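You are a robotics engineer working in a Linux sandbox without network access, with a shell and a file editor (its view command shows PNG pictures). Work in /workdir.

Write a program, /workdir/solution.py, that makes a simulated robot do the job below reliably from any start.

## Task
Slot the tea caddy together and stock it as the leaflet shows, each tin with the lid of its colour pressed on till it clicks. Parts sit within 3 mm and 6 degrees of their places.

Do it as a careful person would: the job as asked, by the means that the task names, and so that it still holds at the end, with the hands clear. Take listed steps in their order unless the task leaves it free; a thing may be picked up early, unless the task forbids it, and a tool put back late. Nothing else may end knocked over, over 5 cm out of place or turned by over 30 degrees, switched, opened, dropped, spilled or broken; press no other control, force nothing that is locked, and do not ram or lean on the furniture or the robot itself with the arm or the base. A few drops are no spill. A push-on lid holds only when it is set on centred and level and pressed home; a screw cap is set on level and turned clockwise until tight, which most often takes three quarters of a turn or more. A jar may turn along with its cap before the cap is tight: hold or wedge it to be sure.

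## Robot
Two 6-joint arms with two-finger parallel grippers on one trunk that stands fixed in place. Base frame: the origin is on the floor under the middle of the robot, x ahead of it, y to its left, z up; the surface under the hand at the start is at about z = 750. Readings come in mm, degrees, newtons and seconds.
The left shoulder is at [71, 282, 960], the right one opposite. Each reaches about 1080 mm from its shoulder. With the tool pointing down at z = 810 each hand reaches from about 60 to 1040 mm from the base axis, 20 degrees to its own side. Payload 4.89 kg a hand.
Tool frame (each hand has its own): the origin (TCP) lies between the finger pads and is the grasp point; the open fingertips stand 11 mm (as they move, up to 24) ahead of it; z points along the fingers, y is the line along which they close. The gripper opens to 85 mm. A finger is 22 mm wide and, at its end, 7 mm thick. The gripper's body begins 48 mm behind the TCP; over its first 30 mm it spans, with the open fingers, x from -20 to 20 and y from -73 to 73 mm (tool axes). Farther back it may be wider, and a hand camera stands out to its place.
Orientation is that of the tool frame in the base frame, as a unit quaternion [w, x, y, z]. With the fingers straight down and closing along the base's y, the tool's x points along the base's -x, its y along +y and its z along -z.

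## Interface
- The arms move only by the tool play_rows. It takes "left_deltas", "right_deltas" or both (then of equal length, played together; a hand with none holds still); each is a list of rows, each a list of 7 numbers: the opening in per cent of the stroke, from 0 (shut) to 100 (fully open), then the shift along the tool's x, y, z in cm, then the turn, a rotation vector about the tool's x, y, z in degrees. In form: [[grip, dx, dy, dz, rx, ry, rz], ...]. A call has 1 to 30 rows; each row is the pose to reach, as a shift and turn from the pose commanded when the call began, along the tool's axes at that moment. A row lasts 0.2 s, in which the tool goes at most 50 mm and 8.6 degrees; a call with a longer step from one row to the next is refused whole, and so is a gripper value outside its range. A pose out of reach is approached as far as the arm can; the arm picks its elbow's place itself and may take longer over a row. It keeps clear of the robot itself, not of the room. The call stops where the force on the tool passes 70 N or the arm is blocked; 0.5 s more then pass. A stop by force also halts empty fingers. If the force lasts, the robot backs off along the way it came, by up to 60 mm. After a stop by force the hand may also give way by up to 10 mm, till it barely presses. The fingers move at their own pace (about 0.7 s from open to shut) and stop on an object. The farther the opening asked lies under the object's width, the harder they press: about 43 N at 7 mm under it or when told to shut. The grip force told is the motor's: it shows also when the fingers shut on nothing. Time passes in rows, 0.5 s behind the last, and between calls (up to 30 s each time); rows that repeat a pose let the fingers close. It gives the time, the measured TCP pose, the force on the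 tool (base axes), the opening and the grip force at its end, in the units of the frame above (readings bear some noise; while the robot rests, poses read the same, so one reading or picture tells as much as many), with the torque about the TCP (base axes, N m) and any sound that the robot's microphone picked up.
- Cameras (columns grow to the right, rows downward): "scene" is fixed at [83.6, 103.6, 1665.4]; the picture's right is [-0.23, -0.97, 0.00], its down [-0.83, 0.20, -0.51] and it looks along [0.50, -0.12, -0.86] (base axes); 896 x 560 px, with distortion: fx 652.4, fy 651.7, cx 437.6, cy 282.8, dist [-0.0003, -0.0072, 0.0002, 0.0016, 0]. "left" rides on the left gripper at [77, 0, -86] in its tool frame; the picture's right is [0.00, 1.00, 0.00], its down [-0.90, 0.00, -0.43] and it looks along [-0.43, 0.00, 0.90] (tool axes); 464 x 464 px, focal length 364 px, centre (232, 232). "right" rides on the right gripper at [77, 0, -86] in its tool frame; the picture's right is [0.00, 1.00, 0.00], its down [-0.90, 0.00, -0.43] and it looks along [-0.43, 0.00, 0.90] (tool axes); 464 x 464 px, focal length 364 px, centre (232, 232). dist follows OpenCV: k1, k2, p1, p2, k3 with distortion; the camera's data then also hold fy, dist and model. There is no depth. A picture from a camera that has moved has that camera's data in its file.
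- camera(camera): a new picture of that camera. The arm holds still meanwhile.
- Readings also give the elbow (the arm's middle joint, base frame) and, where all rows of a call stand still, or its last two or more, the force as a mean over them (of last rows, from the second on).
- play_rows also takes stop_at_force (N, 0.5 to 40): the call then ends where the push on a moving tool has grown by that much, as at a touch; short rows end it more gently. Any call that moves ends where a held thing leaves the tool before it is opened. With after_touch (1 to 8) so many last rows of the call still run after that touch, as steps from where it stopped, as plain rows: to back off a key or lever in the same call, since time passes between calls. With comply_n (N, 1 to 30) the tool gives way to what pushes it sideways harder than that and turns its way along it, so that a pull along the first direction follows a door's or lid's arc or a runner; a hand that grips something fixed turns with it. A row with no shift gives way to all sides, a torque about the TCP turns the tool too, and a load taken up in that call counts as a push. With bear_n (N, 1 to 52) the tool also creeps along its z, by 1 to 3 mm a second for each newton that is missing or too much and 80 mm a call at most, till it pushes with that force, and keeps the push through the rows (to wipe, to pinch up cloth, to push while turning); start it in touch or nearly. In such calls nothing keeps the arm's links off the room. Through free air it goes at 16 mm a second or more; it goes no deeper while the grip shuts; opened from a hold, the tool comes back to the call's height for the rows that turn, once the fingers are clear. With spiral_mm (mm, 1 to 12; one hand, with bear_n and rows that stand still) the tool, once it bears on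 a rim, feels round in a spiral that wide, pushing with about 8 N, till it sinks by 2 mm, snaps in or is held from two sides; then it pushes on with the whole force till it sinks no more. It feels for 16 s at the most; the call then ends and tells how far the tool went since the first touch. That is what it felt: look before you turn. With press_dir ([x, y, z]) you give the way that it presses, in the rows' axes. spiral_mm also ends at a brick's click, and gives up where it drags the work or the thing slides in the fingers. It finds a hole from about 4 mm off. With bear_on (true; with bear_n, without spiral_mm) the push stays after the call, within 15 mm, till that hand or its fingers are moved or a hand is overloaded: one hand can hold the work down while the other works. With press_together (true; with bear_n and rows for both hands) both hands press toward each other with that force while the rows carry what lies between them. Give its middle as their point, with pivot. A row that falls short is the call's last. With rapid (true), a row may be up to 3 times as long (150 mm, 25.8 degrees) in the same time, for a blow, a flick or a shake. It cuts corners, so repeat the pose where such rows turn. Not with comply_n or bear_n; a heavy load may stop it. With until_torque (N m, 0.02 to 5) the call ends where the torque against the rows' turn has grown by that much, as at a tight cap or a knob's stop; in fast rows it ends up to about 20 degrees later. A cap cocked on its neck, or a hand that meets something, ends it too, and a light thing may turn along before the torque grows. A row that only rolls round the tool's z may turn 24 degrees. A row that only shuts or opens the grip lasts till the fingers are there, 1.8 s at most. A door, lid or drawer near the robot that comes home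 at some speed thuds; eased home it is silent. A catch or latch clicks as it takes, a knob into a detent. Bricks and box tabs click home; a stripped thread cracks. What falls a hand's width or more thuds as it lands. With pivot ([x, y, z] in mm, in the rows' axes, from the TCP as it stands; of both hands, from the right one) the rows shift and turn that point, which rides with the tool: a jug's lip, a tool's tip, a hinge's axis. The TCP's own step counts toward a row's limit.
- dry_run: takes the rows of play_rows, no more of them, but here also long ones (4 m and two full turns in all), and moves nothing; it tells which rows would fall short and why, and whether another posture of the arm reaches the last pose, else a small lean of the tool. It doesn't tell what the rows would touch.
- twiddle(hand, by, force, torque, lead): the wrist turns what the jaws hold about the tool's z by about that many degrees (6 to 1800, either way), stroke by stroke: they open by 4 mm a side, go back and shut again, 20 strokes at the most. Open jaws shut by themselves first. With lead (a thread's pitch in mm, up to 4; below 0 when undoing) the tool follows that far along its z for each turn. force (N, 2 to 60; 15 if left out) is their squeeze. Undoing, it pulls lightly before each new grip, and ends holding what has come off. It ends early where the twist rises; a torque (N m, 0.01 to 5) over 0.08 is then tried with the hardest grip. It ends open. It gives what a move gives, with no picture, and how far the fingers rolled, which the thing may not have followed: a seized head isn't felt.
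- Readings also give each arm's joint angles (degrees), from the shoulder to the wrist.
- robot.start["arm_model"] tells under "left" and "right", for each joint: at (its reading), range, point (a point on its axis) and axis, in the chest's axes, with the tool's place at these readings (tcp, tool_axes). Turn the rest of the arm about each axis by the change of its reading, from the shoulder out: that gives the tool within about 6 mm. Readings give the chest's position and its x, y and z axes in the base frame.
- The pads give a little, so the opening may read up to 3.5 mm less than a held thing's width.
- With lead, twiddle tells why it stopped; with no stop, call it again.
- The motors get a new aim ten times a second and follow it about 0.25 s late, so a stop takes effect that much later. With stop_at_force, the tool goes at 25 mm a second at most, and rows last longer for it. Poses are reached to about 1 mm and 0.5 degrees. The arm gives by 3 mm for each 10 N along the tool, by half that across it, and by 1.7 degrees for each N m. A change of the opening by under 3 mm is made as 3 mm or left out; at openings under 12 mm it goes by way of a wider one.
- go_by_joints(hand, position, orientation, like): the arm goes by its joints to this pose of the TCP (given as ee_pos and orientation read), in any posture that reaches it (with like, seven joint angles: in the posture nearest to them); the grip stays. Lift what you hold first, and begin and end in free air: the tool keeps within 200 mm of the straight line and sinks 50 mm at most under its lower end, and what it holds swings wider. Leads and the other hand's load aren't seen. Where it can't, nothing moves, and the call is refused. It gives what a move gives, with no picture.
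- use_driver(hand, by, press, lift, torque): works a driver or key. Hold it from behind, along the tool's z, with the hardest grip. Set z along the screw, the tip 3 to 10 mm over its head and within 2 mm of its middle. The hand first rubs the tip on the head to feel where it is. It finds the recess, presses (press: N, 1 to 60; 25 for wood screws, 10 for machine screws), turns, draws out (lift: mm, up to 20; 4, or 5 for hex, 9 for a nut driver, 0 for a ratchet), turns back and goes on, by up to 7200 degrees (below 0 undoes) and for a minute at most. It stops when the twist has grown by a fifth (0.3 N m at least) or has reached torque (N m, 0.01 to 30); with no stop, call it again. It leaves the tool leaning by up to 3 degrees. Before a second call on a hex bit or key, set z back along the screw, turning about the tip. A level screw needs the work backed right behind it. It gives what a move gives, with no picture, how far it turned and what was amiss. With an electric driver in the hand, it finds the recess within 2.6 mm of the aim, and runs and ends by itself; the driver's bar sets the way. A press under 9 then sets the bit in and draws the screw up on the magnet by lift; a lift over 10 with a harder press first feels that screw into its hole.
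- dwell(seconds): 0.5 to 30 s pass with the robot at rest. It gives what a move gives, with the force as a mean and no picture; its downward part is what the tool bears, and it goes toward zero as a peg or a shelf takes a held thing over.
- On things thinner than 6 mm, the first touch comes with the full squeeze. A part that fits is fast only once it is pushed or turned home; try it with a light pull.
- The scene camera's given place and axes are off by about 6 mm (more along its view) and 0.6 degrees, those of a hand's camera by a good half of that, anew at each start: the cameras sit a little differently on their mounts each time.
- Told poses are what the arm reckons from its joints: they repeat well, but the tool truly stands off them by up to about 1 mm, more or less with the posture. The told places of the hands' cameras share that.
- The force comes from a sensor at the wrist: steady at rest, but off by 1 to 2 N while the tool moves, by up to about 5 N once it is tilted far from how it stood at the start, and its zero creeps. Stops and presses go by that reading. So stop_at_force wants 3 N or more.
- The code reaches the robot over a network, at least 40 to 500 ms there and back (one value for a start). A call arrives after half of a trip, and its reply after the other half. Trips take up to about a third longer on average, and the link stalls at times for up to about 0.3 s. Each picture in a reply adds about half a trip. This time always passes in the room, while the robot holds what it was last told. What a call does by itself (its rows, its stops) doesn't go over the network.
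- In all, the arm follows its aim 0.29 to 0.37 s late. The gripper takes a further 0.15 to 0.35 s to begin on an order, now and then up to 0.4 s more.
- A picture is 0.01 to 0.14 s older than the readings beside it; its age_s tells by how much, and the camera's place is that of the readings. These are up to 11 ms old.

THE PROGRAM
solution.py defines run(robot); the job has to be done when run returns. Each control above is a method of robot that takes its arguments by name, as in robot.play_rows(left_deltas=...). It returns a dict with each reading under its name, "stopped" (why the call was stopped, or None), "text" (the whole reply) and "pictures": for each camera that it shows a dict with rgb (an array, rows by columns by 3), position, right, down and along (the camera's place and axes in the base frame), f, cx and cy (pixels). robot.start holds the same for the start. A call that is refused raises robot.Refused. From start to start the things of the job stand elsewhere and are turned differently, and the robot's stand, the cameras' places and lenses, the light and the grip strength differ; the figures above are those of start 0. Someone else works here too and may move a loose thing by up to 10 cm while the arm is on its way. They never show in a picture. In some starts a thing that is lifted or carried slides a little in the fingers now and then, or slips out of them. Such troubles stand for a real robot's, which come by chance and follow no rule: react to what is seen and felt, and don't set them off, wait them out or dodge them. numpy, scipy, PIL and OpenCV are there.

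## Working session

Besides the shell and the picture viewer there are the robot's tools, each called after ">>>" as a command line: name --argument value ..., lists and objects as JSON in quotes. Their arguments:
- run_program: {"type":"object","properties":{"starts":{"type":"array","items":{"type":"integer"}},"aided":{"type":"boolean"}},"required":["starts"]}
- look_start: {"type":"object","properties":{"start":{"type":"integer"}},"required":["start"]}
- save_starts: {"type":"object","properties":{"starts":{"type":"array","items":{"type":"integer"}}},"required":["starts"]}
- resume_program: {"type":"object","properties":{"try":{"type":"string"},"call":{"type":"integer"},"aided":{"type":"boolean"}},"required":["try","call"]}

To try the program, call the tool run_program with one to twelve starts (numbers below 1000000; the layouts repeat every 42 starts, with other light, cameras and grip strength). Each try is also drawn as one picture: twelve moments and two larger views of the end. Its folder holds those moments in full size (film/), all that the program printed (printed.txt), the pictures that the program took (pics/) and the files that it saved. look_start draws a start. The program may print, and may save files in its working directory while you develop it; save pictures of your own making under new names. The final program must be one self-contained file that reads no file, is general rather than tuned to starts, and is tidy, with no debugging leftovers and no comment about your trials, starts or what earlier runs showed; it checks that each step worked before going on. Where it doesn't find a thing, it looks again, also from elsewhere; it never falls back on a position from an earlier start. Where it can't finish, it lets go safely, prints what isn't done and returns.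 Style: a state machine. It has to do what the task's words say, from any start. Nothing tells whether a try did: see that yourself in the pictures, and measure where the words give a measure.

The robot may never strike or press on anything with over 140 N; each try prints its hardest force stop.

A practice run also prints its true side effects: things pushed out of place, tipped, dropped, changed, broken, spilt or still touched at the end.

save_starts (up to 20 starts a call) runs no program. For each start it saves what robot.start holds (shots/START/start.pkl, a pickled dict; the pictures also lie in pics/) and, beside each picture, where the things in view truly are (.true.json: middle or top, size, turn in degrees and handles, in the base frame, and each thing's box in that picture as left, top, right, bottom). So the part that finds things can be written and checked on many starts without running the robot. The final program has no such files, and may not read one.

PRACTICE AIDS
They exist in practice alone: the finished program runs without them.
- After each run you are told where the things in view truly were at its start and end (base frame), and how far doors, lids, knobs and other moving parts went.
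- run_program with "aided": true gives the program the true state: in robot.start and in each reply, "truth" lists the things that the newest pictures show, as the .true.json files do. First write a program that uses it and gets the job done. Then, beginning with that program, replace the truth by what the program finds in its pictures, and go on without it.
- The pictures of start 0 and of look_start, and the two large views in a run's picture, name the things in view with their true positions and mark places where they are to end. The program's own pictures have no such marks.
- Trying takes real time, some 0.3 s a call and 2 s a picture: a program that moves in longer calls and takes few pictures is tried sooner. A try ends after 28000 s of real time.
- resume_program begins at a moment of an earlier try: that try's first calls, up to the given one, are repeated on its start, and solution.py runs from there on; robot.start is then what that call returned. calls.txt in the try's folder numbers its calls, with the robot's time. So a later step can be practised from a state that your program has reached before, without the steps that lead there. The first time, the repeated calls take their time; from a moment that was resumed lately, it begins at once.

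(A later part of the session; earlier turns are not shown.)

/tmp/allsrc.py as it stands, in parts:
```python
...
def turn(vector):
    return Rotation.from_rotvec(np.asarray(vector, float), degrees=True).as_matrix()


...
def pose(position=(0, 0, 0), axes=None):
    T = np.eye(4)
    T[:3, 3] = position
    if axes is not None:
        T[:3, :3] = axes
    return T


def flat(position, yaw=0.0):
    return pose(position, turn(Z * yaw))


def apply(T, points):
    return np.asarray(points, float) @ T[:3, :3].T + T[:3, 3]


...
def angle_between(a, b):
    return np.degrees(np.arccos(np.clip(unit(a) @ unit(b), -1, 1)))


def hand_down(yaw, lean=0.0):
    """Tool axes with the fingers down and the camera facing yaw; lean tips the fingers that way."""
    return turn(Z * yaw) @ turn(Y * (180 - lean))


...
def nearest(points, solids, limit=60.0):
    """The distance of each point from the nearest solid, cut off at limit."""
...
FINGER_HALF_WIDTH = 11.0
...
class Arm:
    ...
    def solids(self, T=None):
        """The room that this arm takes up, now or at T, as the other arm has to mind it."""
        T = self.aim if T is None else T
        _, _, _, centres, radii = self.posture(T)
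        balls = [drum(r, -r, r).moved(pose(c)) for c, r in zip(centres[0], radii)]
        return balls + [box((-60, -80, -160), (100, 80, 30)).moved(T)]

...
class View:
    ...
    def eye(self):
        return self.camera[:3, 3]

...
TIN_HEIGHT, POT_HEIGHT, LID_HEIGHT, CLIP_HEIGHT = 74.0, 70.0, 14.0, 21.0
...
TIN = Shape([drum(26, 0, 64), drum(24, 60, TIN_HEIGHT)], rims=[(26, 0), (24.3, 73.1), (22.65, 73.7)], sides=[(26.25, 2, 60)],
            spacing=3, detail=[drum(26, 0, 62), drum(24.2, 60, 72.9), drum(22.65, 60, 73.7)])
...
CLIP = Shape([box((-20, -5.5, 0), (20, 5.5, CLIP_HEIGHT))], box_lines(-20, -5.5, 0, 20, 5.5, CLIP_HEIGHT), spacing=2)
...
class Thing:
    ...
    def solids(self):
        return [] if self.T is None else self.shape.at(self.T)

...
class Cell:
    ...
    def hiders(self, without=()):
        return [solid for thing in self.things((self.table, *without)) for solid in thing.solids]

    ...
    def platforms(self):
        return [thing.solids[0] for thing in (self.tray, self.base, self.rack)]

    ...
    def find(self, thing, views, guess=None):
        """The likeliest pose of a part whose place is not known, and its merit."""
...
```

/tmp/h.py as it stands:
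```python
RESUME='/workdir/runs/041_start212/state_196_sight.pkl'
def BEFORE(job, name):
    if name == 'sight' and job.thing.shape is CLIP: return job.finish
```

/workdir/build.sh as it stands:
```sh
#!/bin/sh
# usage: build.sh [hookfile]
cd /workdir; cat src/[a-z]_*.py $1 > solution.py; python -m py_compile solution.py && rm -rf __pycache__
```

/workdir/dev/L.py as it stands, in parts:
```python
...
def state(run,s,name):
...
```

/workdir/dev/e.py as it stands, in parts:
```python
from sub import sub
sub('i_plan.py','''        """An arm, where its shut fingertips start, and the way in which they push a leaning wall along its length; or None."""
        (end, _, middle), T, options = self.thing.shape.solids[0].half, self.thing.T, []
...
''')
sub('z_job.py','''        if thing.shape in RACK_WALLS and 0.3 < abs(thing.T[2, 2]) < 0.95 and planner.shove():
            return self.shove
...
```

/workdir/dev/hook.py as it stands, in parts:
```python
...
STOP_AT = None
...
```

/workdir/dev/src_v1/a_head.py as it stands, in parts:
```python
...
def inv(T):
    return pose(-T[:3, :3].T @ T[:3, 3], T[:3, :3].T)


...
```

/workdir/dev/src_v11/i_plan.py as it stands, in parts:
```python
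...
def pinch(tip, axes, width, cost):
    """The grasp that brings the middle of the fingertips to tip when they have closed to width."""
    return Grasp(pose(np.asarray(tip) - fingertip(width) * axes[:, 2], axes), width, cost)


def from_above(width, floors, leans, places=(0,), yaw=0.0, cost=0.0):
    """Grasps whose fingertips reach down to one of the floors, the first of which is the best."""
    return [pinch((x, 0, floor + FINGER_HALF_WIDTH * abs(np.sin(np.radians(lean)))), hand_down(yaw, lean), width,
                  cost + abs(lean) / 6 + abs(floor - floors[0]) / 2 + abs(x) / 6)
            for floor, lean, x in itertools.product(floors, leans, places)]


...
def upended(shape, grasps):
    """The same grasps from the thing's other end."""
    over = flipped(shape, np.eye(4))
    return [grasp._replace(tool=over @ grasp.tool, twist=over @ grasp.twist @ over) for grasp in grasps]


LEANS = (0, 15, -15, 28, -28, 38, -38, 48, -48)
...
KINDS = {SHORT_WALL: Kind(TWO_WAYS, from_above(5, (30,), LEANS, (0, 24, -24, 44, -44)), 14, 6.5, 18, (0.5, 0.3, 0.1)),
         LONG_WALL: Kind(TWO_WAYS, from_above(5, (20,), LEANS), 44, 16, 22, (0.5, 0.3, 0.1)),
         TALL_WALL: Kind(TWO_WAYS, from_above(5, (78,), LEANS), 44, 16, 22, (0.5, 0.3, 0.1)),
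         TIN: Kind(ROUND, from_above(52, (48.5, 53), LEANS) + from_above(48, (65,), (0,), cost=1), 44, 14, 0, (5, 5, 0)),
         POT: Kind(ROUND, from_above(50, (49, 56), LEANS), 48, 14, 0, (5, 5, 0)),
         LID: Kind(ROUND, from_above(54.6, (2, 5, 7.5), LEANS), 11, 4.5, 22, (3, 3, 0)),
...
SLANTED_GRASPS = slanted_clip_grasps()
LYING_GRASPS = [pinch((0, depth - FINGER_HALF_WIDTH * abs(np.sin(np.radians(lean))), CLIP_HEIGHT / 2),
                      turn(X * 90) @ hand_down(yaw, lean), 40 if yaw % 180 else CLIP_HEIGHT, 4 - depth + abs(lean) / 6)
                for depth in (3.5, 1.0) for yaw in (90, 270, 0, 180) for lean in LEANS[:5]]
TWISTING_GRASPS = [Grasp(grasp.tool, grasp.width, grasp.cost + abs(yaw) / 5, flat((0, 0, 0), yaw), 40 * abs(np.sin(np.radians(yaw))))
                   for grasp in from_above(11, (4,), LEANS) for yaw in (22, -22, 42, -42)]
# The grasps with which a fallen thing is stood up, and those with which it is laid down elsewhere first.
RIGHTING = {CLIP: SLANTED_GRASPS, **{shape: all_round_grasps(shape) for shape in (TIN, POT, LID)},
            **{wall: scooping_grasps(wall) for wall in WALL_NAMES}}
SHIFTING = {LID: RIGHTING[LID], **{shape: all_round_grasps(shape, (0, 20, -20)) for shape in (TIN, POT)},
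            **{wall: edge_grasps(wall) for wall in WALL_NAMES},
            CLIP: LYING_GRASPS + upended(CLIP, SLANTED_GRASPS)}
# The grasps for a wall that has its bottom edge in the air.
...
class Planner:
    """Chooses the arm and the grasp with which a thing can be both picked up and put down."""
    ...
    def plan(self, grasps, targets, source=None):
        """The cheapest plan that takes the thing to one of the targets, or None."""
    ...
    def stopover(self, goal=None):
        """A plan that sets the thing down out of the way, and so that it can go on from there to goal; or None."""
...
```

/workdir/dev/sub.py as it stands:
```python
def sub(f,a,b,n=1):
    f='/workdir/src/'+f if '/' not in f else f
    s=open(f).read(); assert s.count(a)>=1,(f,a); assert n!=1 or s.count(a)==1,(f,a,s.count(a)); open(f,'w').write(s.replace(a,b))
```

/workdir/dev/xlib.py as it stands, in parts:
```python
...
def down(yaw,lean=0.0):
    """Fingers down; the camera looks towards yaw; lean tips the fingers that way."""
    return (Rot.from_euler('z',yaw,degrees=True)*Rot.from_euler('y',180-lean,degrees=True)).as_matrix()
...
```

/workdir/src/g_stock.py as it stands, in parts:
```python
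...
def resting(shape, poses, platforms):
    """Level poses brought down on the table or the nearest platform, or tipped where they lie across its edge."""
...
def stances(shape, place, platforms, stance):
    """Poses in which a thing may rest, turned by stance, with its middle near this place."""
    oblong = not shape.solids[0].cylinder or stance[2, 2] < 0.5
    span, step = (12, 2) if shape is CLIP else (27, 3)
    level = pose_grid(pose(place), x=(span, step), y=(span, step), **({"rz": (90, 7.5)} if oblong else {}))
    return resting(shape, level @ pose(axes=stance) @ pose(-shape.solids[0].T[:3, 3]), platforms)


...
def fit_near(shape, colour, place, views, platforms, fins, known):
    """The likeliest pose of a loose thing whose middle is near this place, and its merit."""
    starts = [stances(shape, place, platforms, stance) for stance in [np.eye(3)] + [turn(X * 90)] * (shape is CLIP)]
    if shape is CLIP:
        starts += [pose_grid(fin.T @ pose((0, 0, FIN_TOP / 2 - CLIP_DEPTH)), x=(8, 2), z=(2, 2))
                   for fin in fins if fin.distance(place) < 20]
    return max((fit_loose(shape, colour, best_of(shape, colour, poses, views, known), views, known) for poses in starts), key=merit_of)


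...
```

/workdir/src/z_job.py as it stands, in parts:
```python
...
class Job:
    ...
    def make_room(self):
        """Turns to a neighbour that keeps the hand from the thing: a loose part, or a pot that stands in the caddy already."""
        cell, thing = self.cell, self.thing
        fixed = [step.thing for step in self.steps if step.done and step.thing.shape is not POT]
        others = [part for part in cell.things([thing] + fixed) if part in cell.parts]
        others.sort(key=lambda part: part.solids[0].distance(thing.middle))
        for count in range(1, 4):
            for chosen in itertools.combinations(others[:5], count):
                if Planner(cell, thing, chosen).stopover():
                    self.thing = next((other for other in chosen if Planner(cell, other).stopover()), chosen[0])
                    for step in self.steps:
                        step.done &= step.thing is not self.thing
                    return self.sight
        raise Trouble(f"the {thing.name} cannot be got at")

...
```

View /workdir/dev/o.png

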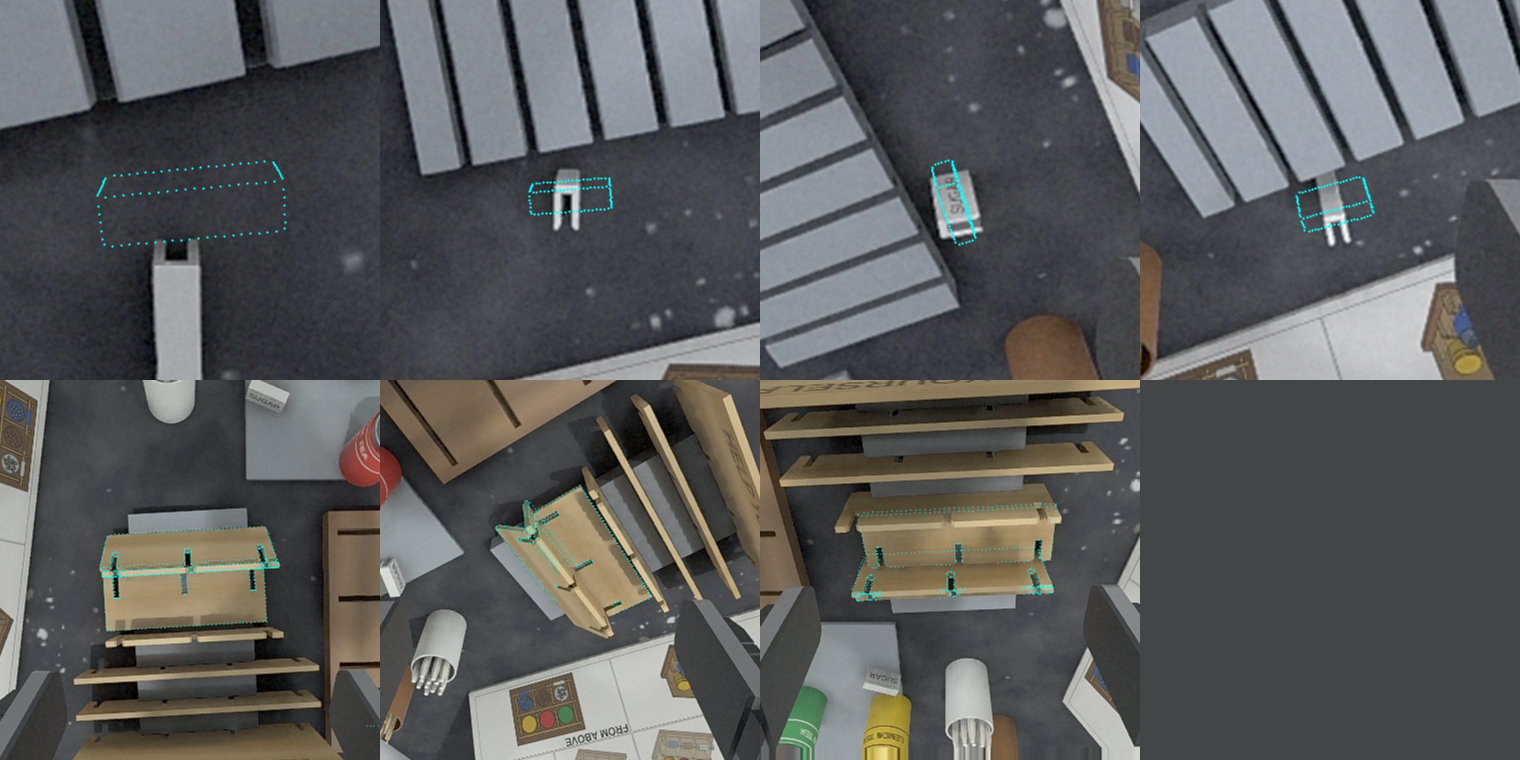

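```bash
cd /workdir/dev; cat > t.py <<'E'
from sub import sub
sub('g_stock.py','''    starts = [stances(shape, place, platforms, stance) for stance in [np.eye(3)] + [turn(X * 90)] * (shape is CLIP)]
    if shape is CLIP:
''','''    starts = [stances(shape, place, platforms, np.eye(3))]
    if shape is CLIP:
        starts += [stances(shape, place, platforms, turn(axis * 90)) for axis in (X, Y)]
''')
sub('i_plan.py','''                for depth in (3.5, 1.0) for yaw in (90, 270, 0, 180) for lean in LEANS[:5]]
''','''                for depth in (3.5, 1.0) for yaw in (90, 270, 0, 180) for lean in LEANS[:5]]
# A clip that stands on one end is taken by its faces to be stood up, or by its top and bottom to be laid down.
CORNER_GRASPS = from_above(11, (5, 9), (38, -38, 48, -48, 58, -58), (0, 9, -9))
TOPPLING_GRASPS = [pinch((x, 4 - FINGER_HALF_WIDTH * abs(np.sin(np.radians(lean))), CLIP_HEIGHT / 2),
                         turn(X * 90) @ hand_down(0, lean), CLIP_HEIGHT, 8) for x in (4, -4) for lean in (45, -45)]
''')
sub('i_plan.py','RIGHTING = {CLIP: SLANTED_GRASPS, ','RIGHTING = {CLIP: SLANTED_GRASPS + CORNER_GRASPS, ')
sub('i_plan.py','CLIP: LYING_GRASPS + upended(CLIP, SLANTED_GRASPS)}','CLIP: LYING_GRASPS + TOPPLING_GRASPS + upended(CLIP, SLANTED_GRASPS + TOPPLING_GRASPS)}')
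sub('z_job.py','''                if Planner(cell, thing, chosen).stopover():
''','''                planner = Planner(cell, thing, chosen)
                if planner.stopover() or thing is self.step.thing and planner.plan(planner.kind.grasps, [self.step.aim]):
''')
E
python t.py; cat > t2.py <<'E'
from L import *
for f in sorted(glob.glob('/workdir/runs/045_start240/state_*find_stock*'))[::-1][:8][::-1]:
    j=state(0,0,f);c=j.cell;t=j.thing
    if t is None or t.shape is not CLIP: continue
    t0=time.time();T,m=c.find(t,j.views);t.T=T;print(f[-19:],round(m,2),t.middle,T[2,:3],round(time.time()-t0,1))
    if m>.7: keep=j
j=keep;c=j.cell;t=j.thing;T0=t.T;c.unexplored=[]
for uv in ((260,471),(400,330),(600,60),(360,60)):
  for yaw in range(0,360,45):
    t.T=resting(CLIP,flat(apply(c.table.T,(*uv,0)),yaw)@pose(axes=turn(Y*90))@inv(CLIP.solids[0].T),c.platforms())[0]
    if nearest(apply(t.T,CLIP.skin),[s for s in c.hiders([t,c.tray])]).min()<1: print('blocked',uv);break
    P=Planner(c,t);p=P.plan(KINDS[CLIP].grasps,[j.step.aim]);k='final'
    if not p: p=P.stopover(j.step.aim);k='stop'
    print(uv,yaw,k,p and (p.arm.hand,round(p.cost,1),round(p.grasp.width),round(angle_between((t.T@p.turn@p.grasp.tool)[:3,2],-Z)),p.target[2,2].round(1)))
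E
python t2.py
```

```text
_317_find_stock.pkl 0.96 [738.65 271.55 769.72] [-1. -0.  0.] 1.3
_345_find_stock.pkl 0.95 [738.59 271.7  769.73] [-1. -0.  0.] 1.6
_361_find_stock.pkl 0.82 [738.83 271.49 769.71] [-1. -0.  0.] 0.9
_391_find_stock.pkl 0.85 [738.74 271.54 769.72] [-1. -0.  0.] 9.1
_407_find_stock.pkl 0.87 [738.66 271.54 769.71] [-1. -0.  0.] 0.9
_439_find_stock.pkl 0.86 [738.66 271.61 769.72] [-1. -0.  0.] 6.4
_462_find_stock.pkl 0.83 [738.53 271.41 769.71] [-1. -0.  0.] 0.7
_497_find_stock.pkl 0.77 [738.64 271.69 769.72] [-1. -0.  0.] 2.2
(260, 471) 0 stop ('left', np.float64(19.2), 21, 45, np.float64(0.0))
(260, 471) 45 stop ('left', np.float64(15.8), 21, 45, np.float64(0.0))
(260, 471) 90 stop ('left', np.float64(16.1), 11, 42, np.float64(1.0))
(260, 471) 135 final ('left', np.float64(14.1), 11, 42, np.float64(1.0))
(260, 471) 180 final ('left', np.float64(16.6), 11, 42, np.float64(1.0))
(260, 471) 225 stop ('left', np.float64(15.5), 11, 32, np.float64(1.0))
(260, 471) 270 final ('right', np.float64(20.2), 11, 42, np.float64(1.0))
(260, 471) 315 stop None
blocked (400, 330)
(600, 60) 0 stop ('left', np.float64(17.2), 21, 45, np.float64(0.0))
(600, 60) 45 stop ('right', np.float64(20.1), 21, 45, np.float64(0.0))
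blocked (600, 60)
(360, 60) 0 stop None
(360, 60) 45 stop ('right', np.float64(23.9), 21, 45, np.float64(0.0))
(360, 60) 90 stop None
(360, 60) 135 final ('right', np.float64(22.1), 11, 42, np.float64(1.0))
(360, 60) 180 final ('left', np.float64(18.9), 11, 42, np.float64(1.0))
(360, 60) 225 stop ('right', np.float64(26.2), 21, 45, np.float64(0.0))
(360, 60) 270 stop None
(360, 60) 315 stop None
```

```bash
cd /workdir; echo "RESUME='/workdir/runs/045_start253/state_133_recover.pkl'" > /tmp/h.py; ./build.sh "dev/hook.py /tmp/h.py"; ls runs/045_start240 | grep -E "state_2[78]"
```

```text
state_276_check.pkl
state_276_sight.pkl
state_278_choose.pkl
state_283_carry.pkl
state_284_recover.pkl
```

>>> resume_program --try "045_start253" --call 133

```text
start 253: the program ran to its end; ended at 1443 s after 432 calls; force stops 0; side effects: none; picture: runs/046_start253/film.png
truly, at the start (base frame, mm): caddy base middle [518.0, 65.0, 760.0], turned -44.0 degrees; short wall middle [677.0, 228.0, 785.0], turned 48.0 degrees; short wall middle [702.0, 205.0, 785.0], turned 48.0 degrees; short wall middle [728.0, 183.0, 785.0], turned 48.0 degrees; short wall middle [753.0, 160.0, 785.0], turned 48.0 degrees; long wall middle [652.0, 251.0, 780.0], turned 48.0 degrees; long wall middle [627.0, 274.0, 780.0], turned 48.0 degrees; tall wall middle [601.0, 296.0, 810.0], turned 48.0 degrees; green tea tin middle [760.0, -103.0, 793.0], turned -45.0 degrees; red tea tin middle [678.0, -25.0, 793.0], turned 115.0 degrees; yellow tea tin middle [843.0, -38.0, 793.0], turned -132.0 degrees; white pot middle [869.0, 69.0, 794.0], turned -163.0 degrees; white name clip middle [796.0, 3.0, 766.0], turned 22.0 degrees; brown pot middle [983.0, 18.0, 794.0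], turned 120.0 degrees; brown name clip middle [771.0, -270.0, 766.0], turned 114.0 degrees; blue pot middle [915.0, -197.0, 794.0], turned 19.0 degrees
truly, at the end (base frame, mm): caddy base middle [518.0, 64.0, 760.0], turned -44.0 degrees; short wall middle [445.0, 135.0, 787.0], turned 46.0 degrees; short wall middle [591.0, -8.0, 787.0], turned -134.0 degrees; short wall middle [493.0, 87.0, 787.0], turned 46.0 degrees; short wall middle [542.0, 40.0, 787.0], turned 46.0 degrees; long wall middle [470.0, 14.0, 792.0], turned 136.0 degrees; long wall middle [517.0, 63.0, 792.0], turned 136.0 degrees; tall wall middle [565.0, 112.0, 822.0], turned 136.0 degrees; green tea tin middle [492.0, 135.0, 807.0], turned -51.0 degrees; red tea tin middle [542.0, 88.0, 807.0], turned 101.0 degrees; yellow tea tin middle [590.0, 40.0, 807.0], turned -86.0 degrees; white pot middle [445.0, 87.0, 814.0], turned -162.0 degrees; white name clip middle [422.0, 62.0, 807.0], turned -44.0 degrees; brown pot middle [494.0, 38.0, 814.0], turned -165.0 degrees; brown name clip middle [470.0, 15.0, 807.0], turned 135.0 degrees; blue pot middle [543.0, -9.0, 814.0], turned 139.0 degrees
The caddy is put together and stocked.
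565 calls recover@133 shove@138 survey@147 survey@177 recover@404
```

```bash
cd /workdir; echo "RESUME='/workdir/runs/045_start240/state_284_recover.pkl'; STOP_AT='review'" > /tmp/h.py; cat >> /tmp/h.py <<'E'

def BEFORE(job, name):
    global STOP_AT
    if job.step and job.step.thing.shape is TIN: STOP_AT = 'sight'
E
./build.sh "dev/hook.py /tmp/h.py"
```

```text
(no output)
```

>>> resume_program --try "045_start240" --call 284

```text
start 240: the program ran to its end; ended at 813 s after 93 calls; force stops 0; side effects: none; picture: runs/047_start240/film.png
truly, at the start (base frame, mm): caddy base middle [445.0, 92.0, 760.0], turned -49.0 degrees; short wall middle [637.0, 258.0, 785.0], turned 40.0 degrees; short wall middle [659.0, 232.0, 785.0], turned 40.0 degrees; short wall middle [681.0, 206.0, 785.0], turned 40.0 degrees; short wall middle [703.0, 180.0, 785.0], turned 40.0 degrees; long wall middle [614.0, 284.0, 780.0], turned 40.0 degrees; long wall middle [592.0, 310.0, 780.0], turned 40.0 degrees; tall wall middle [570.0, 336.0, 810.0], turned 40.0 degrees; green tea tin middle [725.0, -67.0, 793.0], turned -45.0 degrees; red tea tin middle [929.0, 66.0, 787.0], turned -130.0 degrees; yellow tea tin middle [536.0, -148.0, 790.0], turned -55.0 degrees; white pot middle [585.0, -55.0, 800.0], turned 125.0 degrees; white name clip middle [754.0, -143.0, 766.0], turned -116.0 degrees; brown pot middle [836.0, 167.0, 794.0], turned 60.0 degrees; brown name clip middle [602.0, -214.0, 760.0], turned -97.0 degrees; blue pot middle [760.0, 85.0, 798.0], turned -148.0 degrees
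truly, at the end (base frame, mm): caddy base middle [446.0, 93.0, 760.0], turned -49.0 degrees; short wall middle [513.0, 16.0, 787.0], turned 41.0 degrees; short wall middle [469.0, 67.0, 787.0], turned 41.0 degrees; short wall middle [424.0, 119.0, 787.0], turned 41.0 degrees; short wall middle [380.0, 170.0, 787.0], turned 41.0 degrees; long wall middle [396.0, 48.0, 792.0], turned -49.0 degrees; long wall middle [447.0, 93.0, 792.0], turned -49.0 degrees; tall wall middle [498.0, 137.0, 822.0], turned -49.0 degrees; green tea tin middle [428.0, 166.0, 807.0], turned -49.0 degrees; red tea tin middle [929.0, 66.0, 787.0], turned -130.0 degrees; white pot middle [585.0, -55.0, 800.0], turned 125.0 degrees; white name clip middle [351.0, 99.0, 807.0], turned -50.0 degrees; brown pot middle [836.0, 167.0, 794.0], turned 60.0 degrees; brown name clip middle [395.0, 48.0, 807.0], turned -49.0 degrees; blue pot middle [760.0, 85.0, 798.0], turned -148.0 degrees; blue name clip middle [440.0, -3.0, 807.0], turned -49.0 degrees
377 calls recover@284 survey@285
```

```bash
cd /workdir; head -50 runs/047_start240/log.txt | cut -c1-130
```

```text
recover white name clip call 284 pic 0 t 608 the white name clip slipped out of the fingers
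survey white name clip call 285 pic 0 t 609 the white name clip is not to be found
   find white name clip 3 0.95 ([254.5, 452.5, 20.0], 90)
sight white name clip call 292 pic 3 t 622 
   fit white name clip 1 0.95 [0.8, 0.4]
   fit white name clip 2 0.93 [0.2, 0.4]
   slot 0.054
   slot None
   plan left STOPOVER 18.6 lean 32 open 22.0
   fit_level 1 0.95 [0.2, 1.1]
   fit white name clip 3 0.94 [0.0, 0.3]
   fit_held [-0.6, -1.1, 1.2]
   feel 6 True 1.8 [1.5, -0.6, 1.2]
sight white name clip call 310 pic 7 t 666 
   fit white name clip 1 1.0 [0.5, 0.2]
   slot None
   slot 0.014
   plan left final 9.0 lean 15 open 22.0
   fit_level 1 0.95 [0.1, 0.1]
   fit white name clip 2 0.98 [0.0, 0.1]
   fit_held [0.3, -0.3, 0.8]
   feel 6 True 0.9 [0.5, -0.2, 1.0]
   feel 25 True 0.5 [0.9, -0.1, 2.4]
   fit_level 1 1.0 [0.6, 0.3]
   fit white name clip 1 1.0 [0.3, 1.0]
   error [0.6, -0.0, 0.3] True
sight brown name clip call 327 pic 11 t 706 
   fit brown name clip 1 0.94 [0.3, 0.4]
   slot None
   slot 0.028
   plan left final 7.1 lean 0 open 22.0
   fit_level 1 0.8 [0.9, 0.4]
   fit brown name clip 2 0.9 [0.2, 0.3]
   fit_held [-0.4, -0.2, -0.0]
   feel 6 True -0.0 [0.3, 0.7, 1.9]
   feel 25 True -0.0 [1.2, 0.6, 2.6]
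   fit_level 1 0.82 [0.2, 0.1]
   fit brown name clip 1 0.82 [0.9, 0.9]
   error [0.2, 0.0, 0.1] True
sight blue name clip call 344 pic 15 t 742 
   fit blue name clip 1 0.93 [1.5, 3.4]
   slot None
   slot 0.023
   plan left final 12.0 lean 31 open 22.0
   fit_level 1 0.79 [1.1, 3.3]
   fit blue name clip 2 0.83 [0.9, 4.3]
   fit_held [-0.1, -0.4, 0.8]
   feel 6 True 0.7 [0.5, 0.2, 0.8]
   feel 25 True 0.5 [0.4, -0.6, 1.8]
   fit_level 1 0.98 [0.4, 0.1]
```

```bash
cd /workdir; cp -r src dev/src_v12; ./build.sh "dev/hook.py dev/hook_slip.py"; python -c "import ast;ast.parse(open('solution.py').read())"
```

```text
(no output)
```

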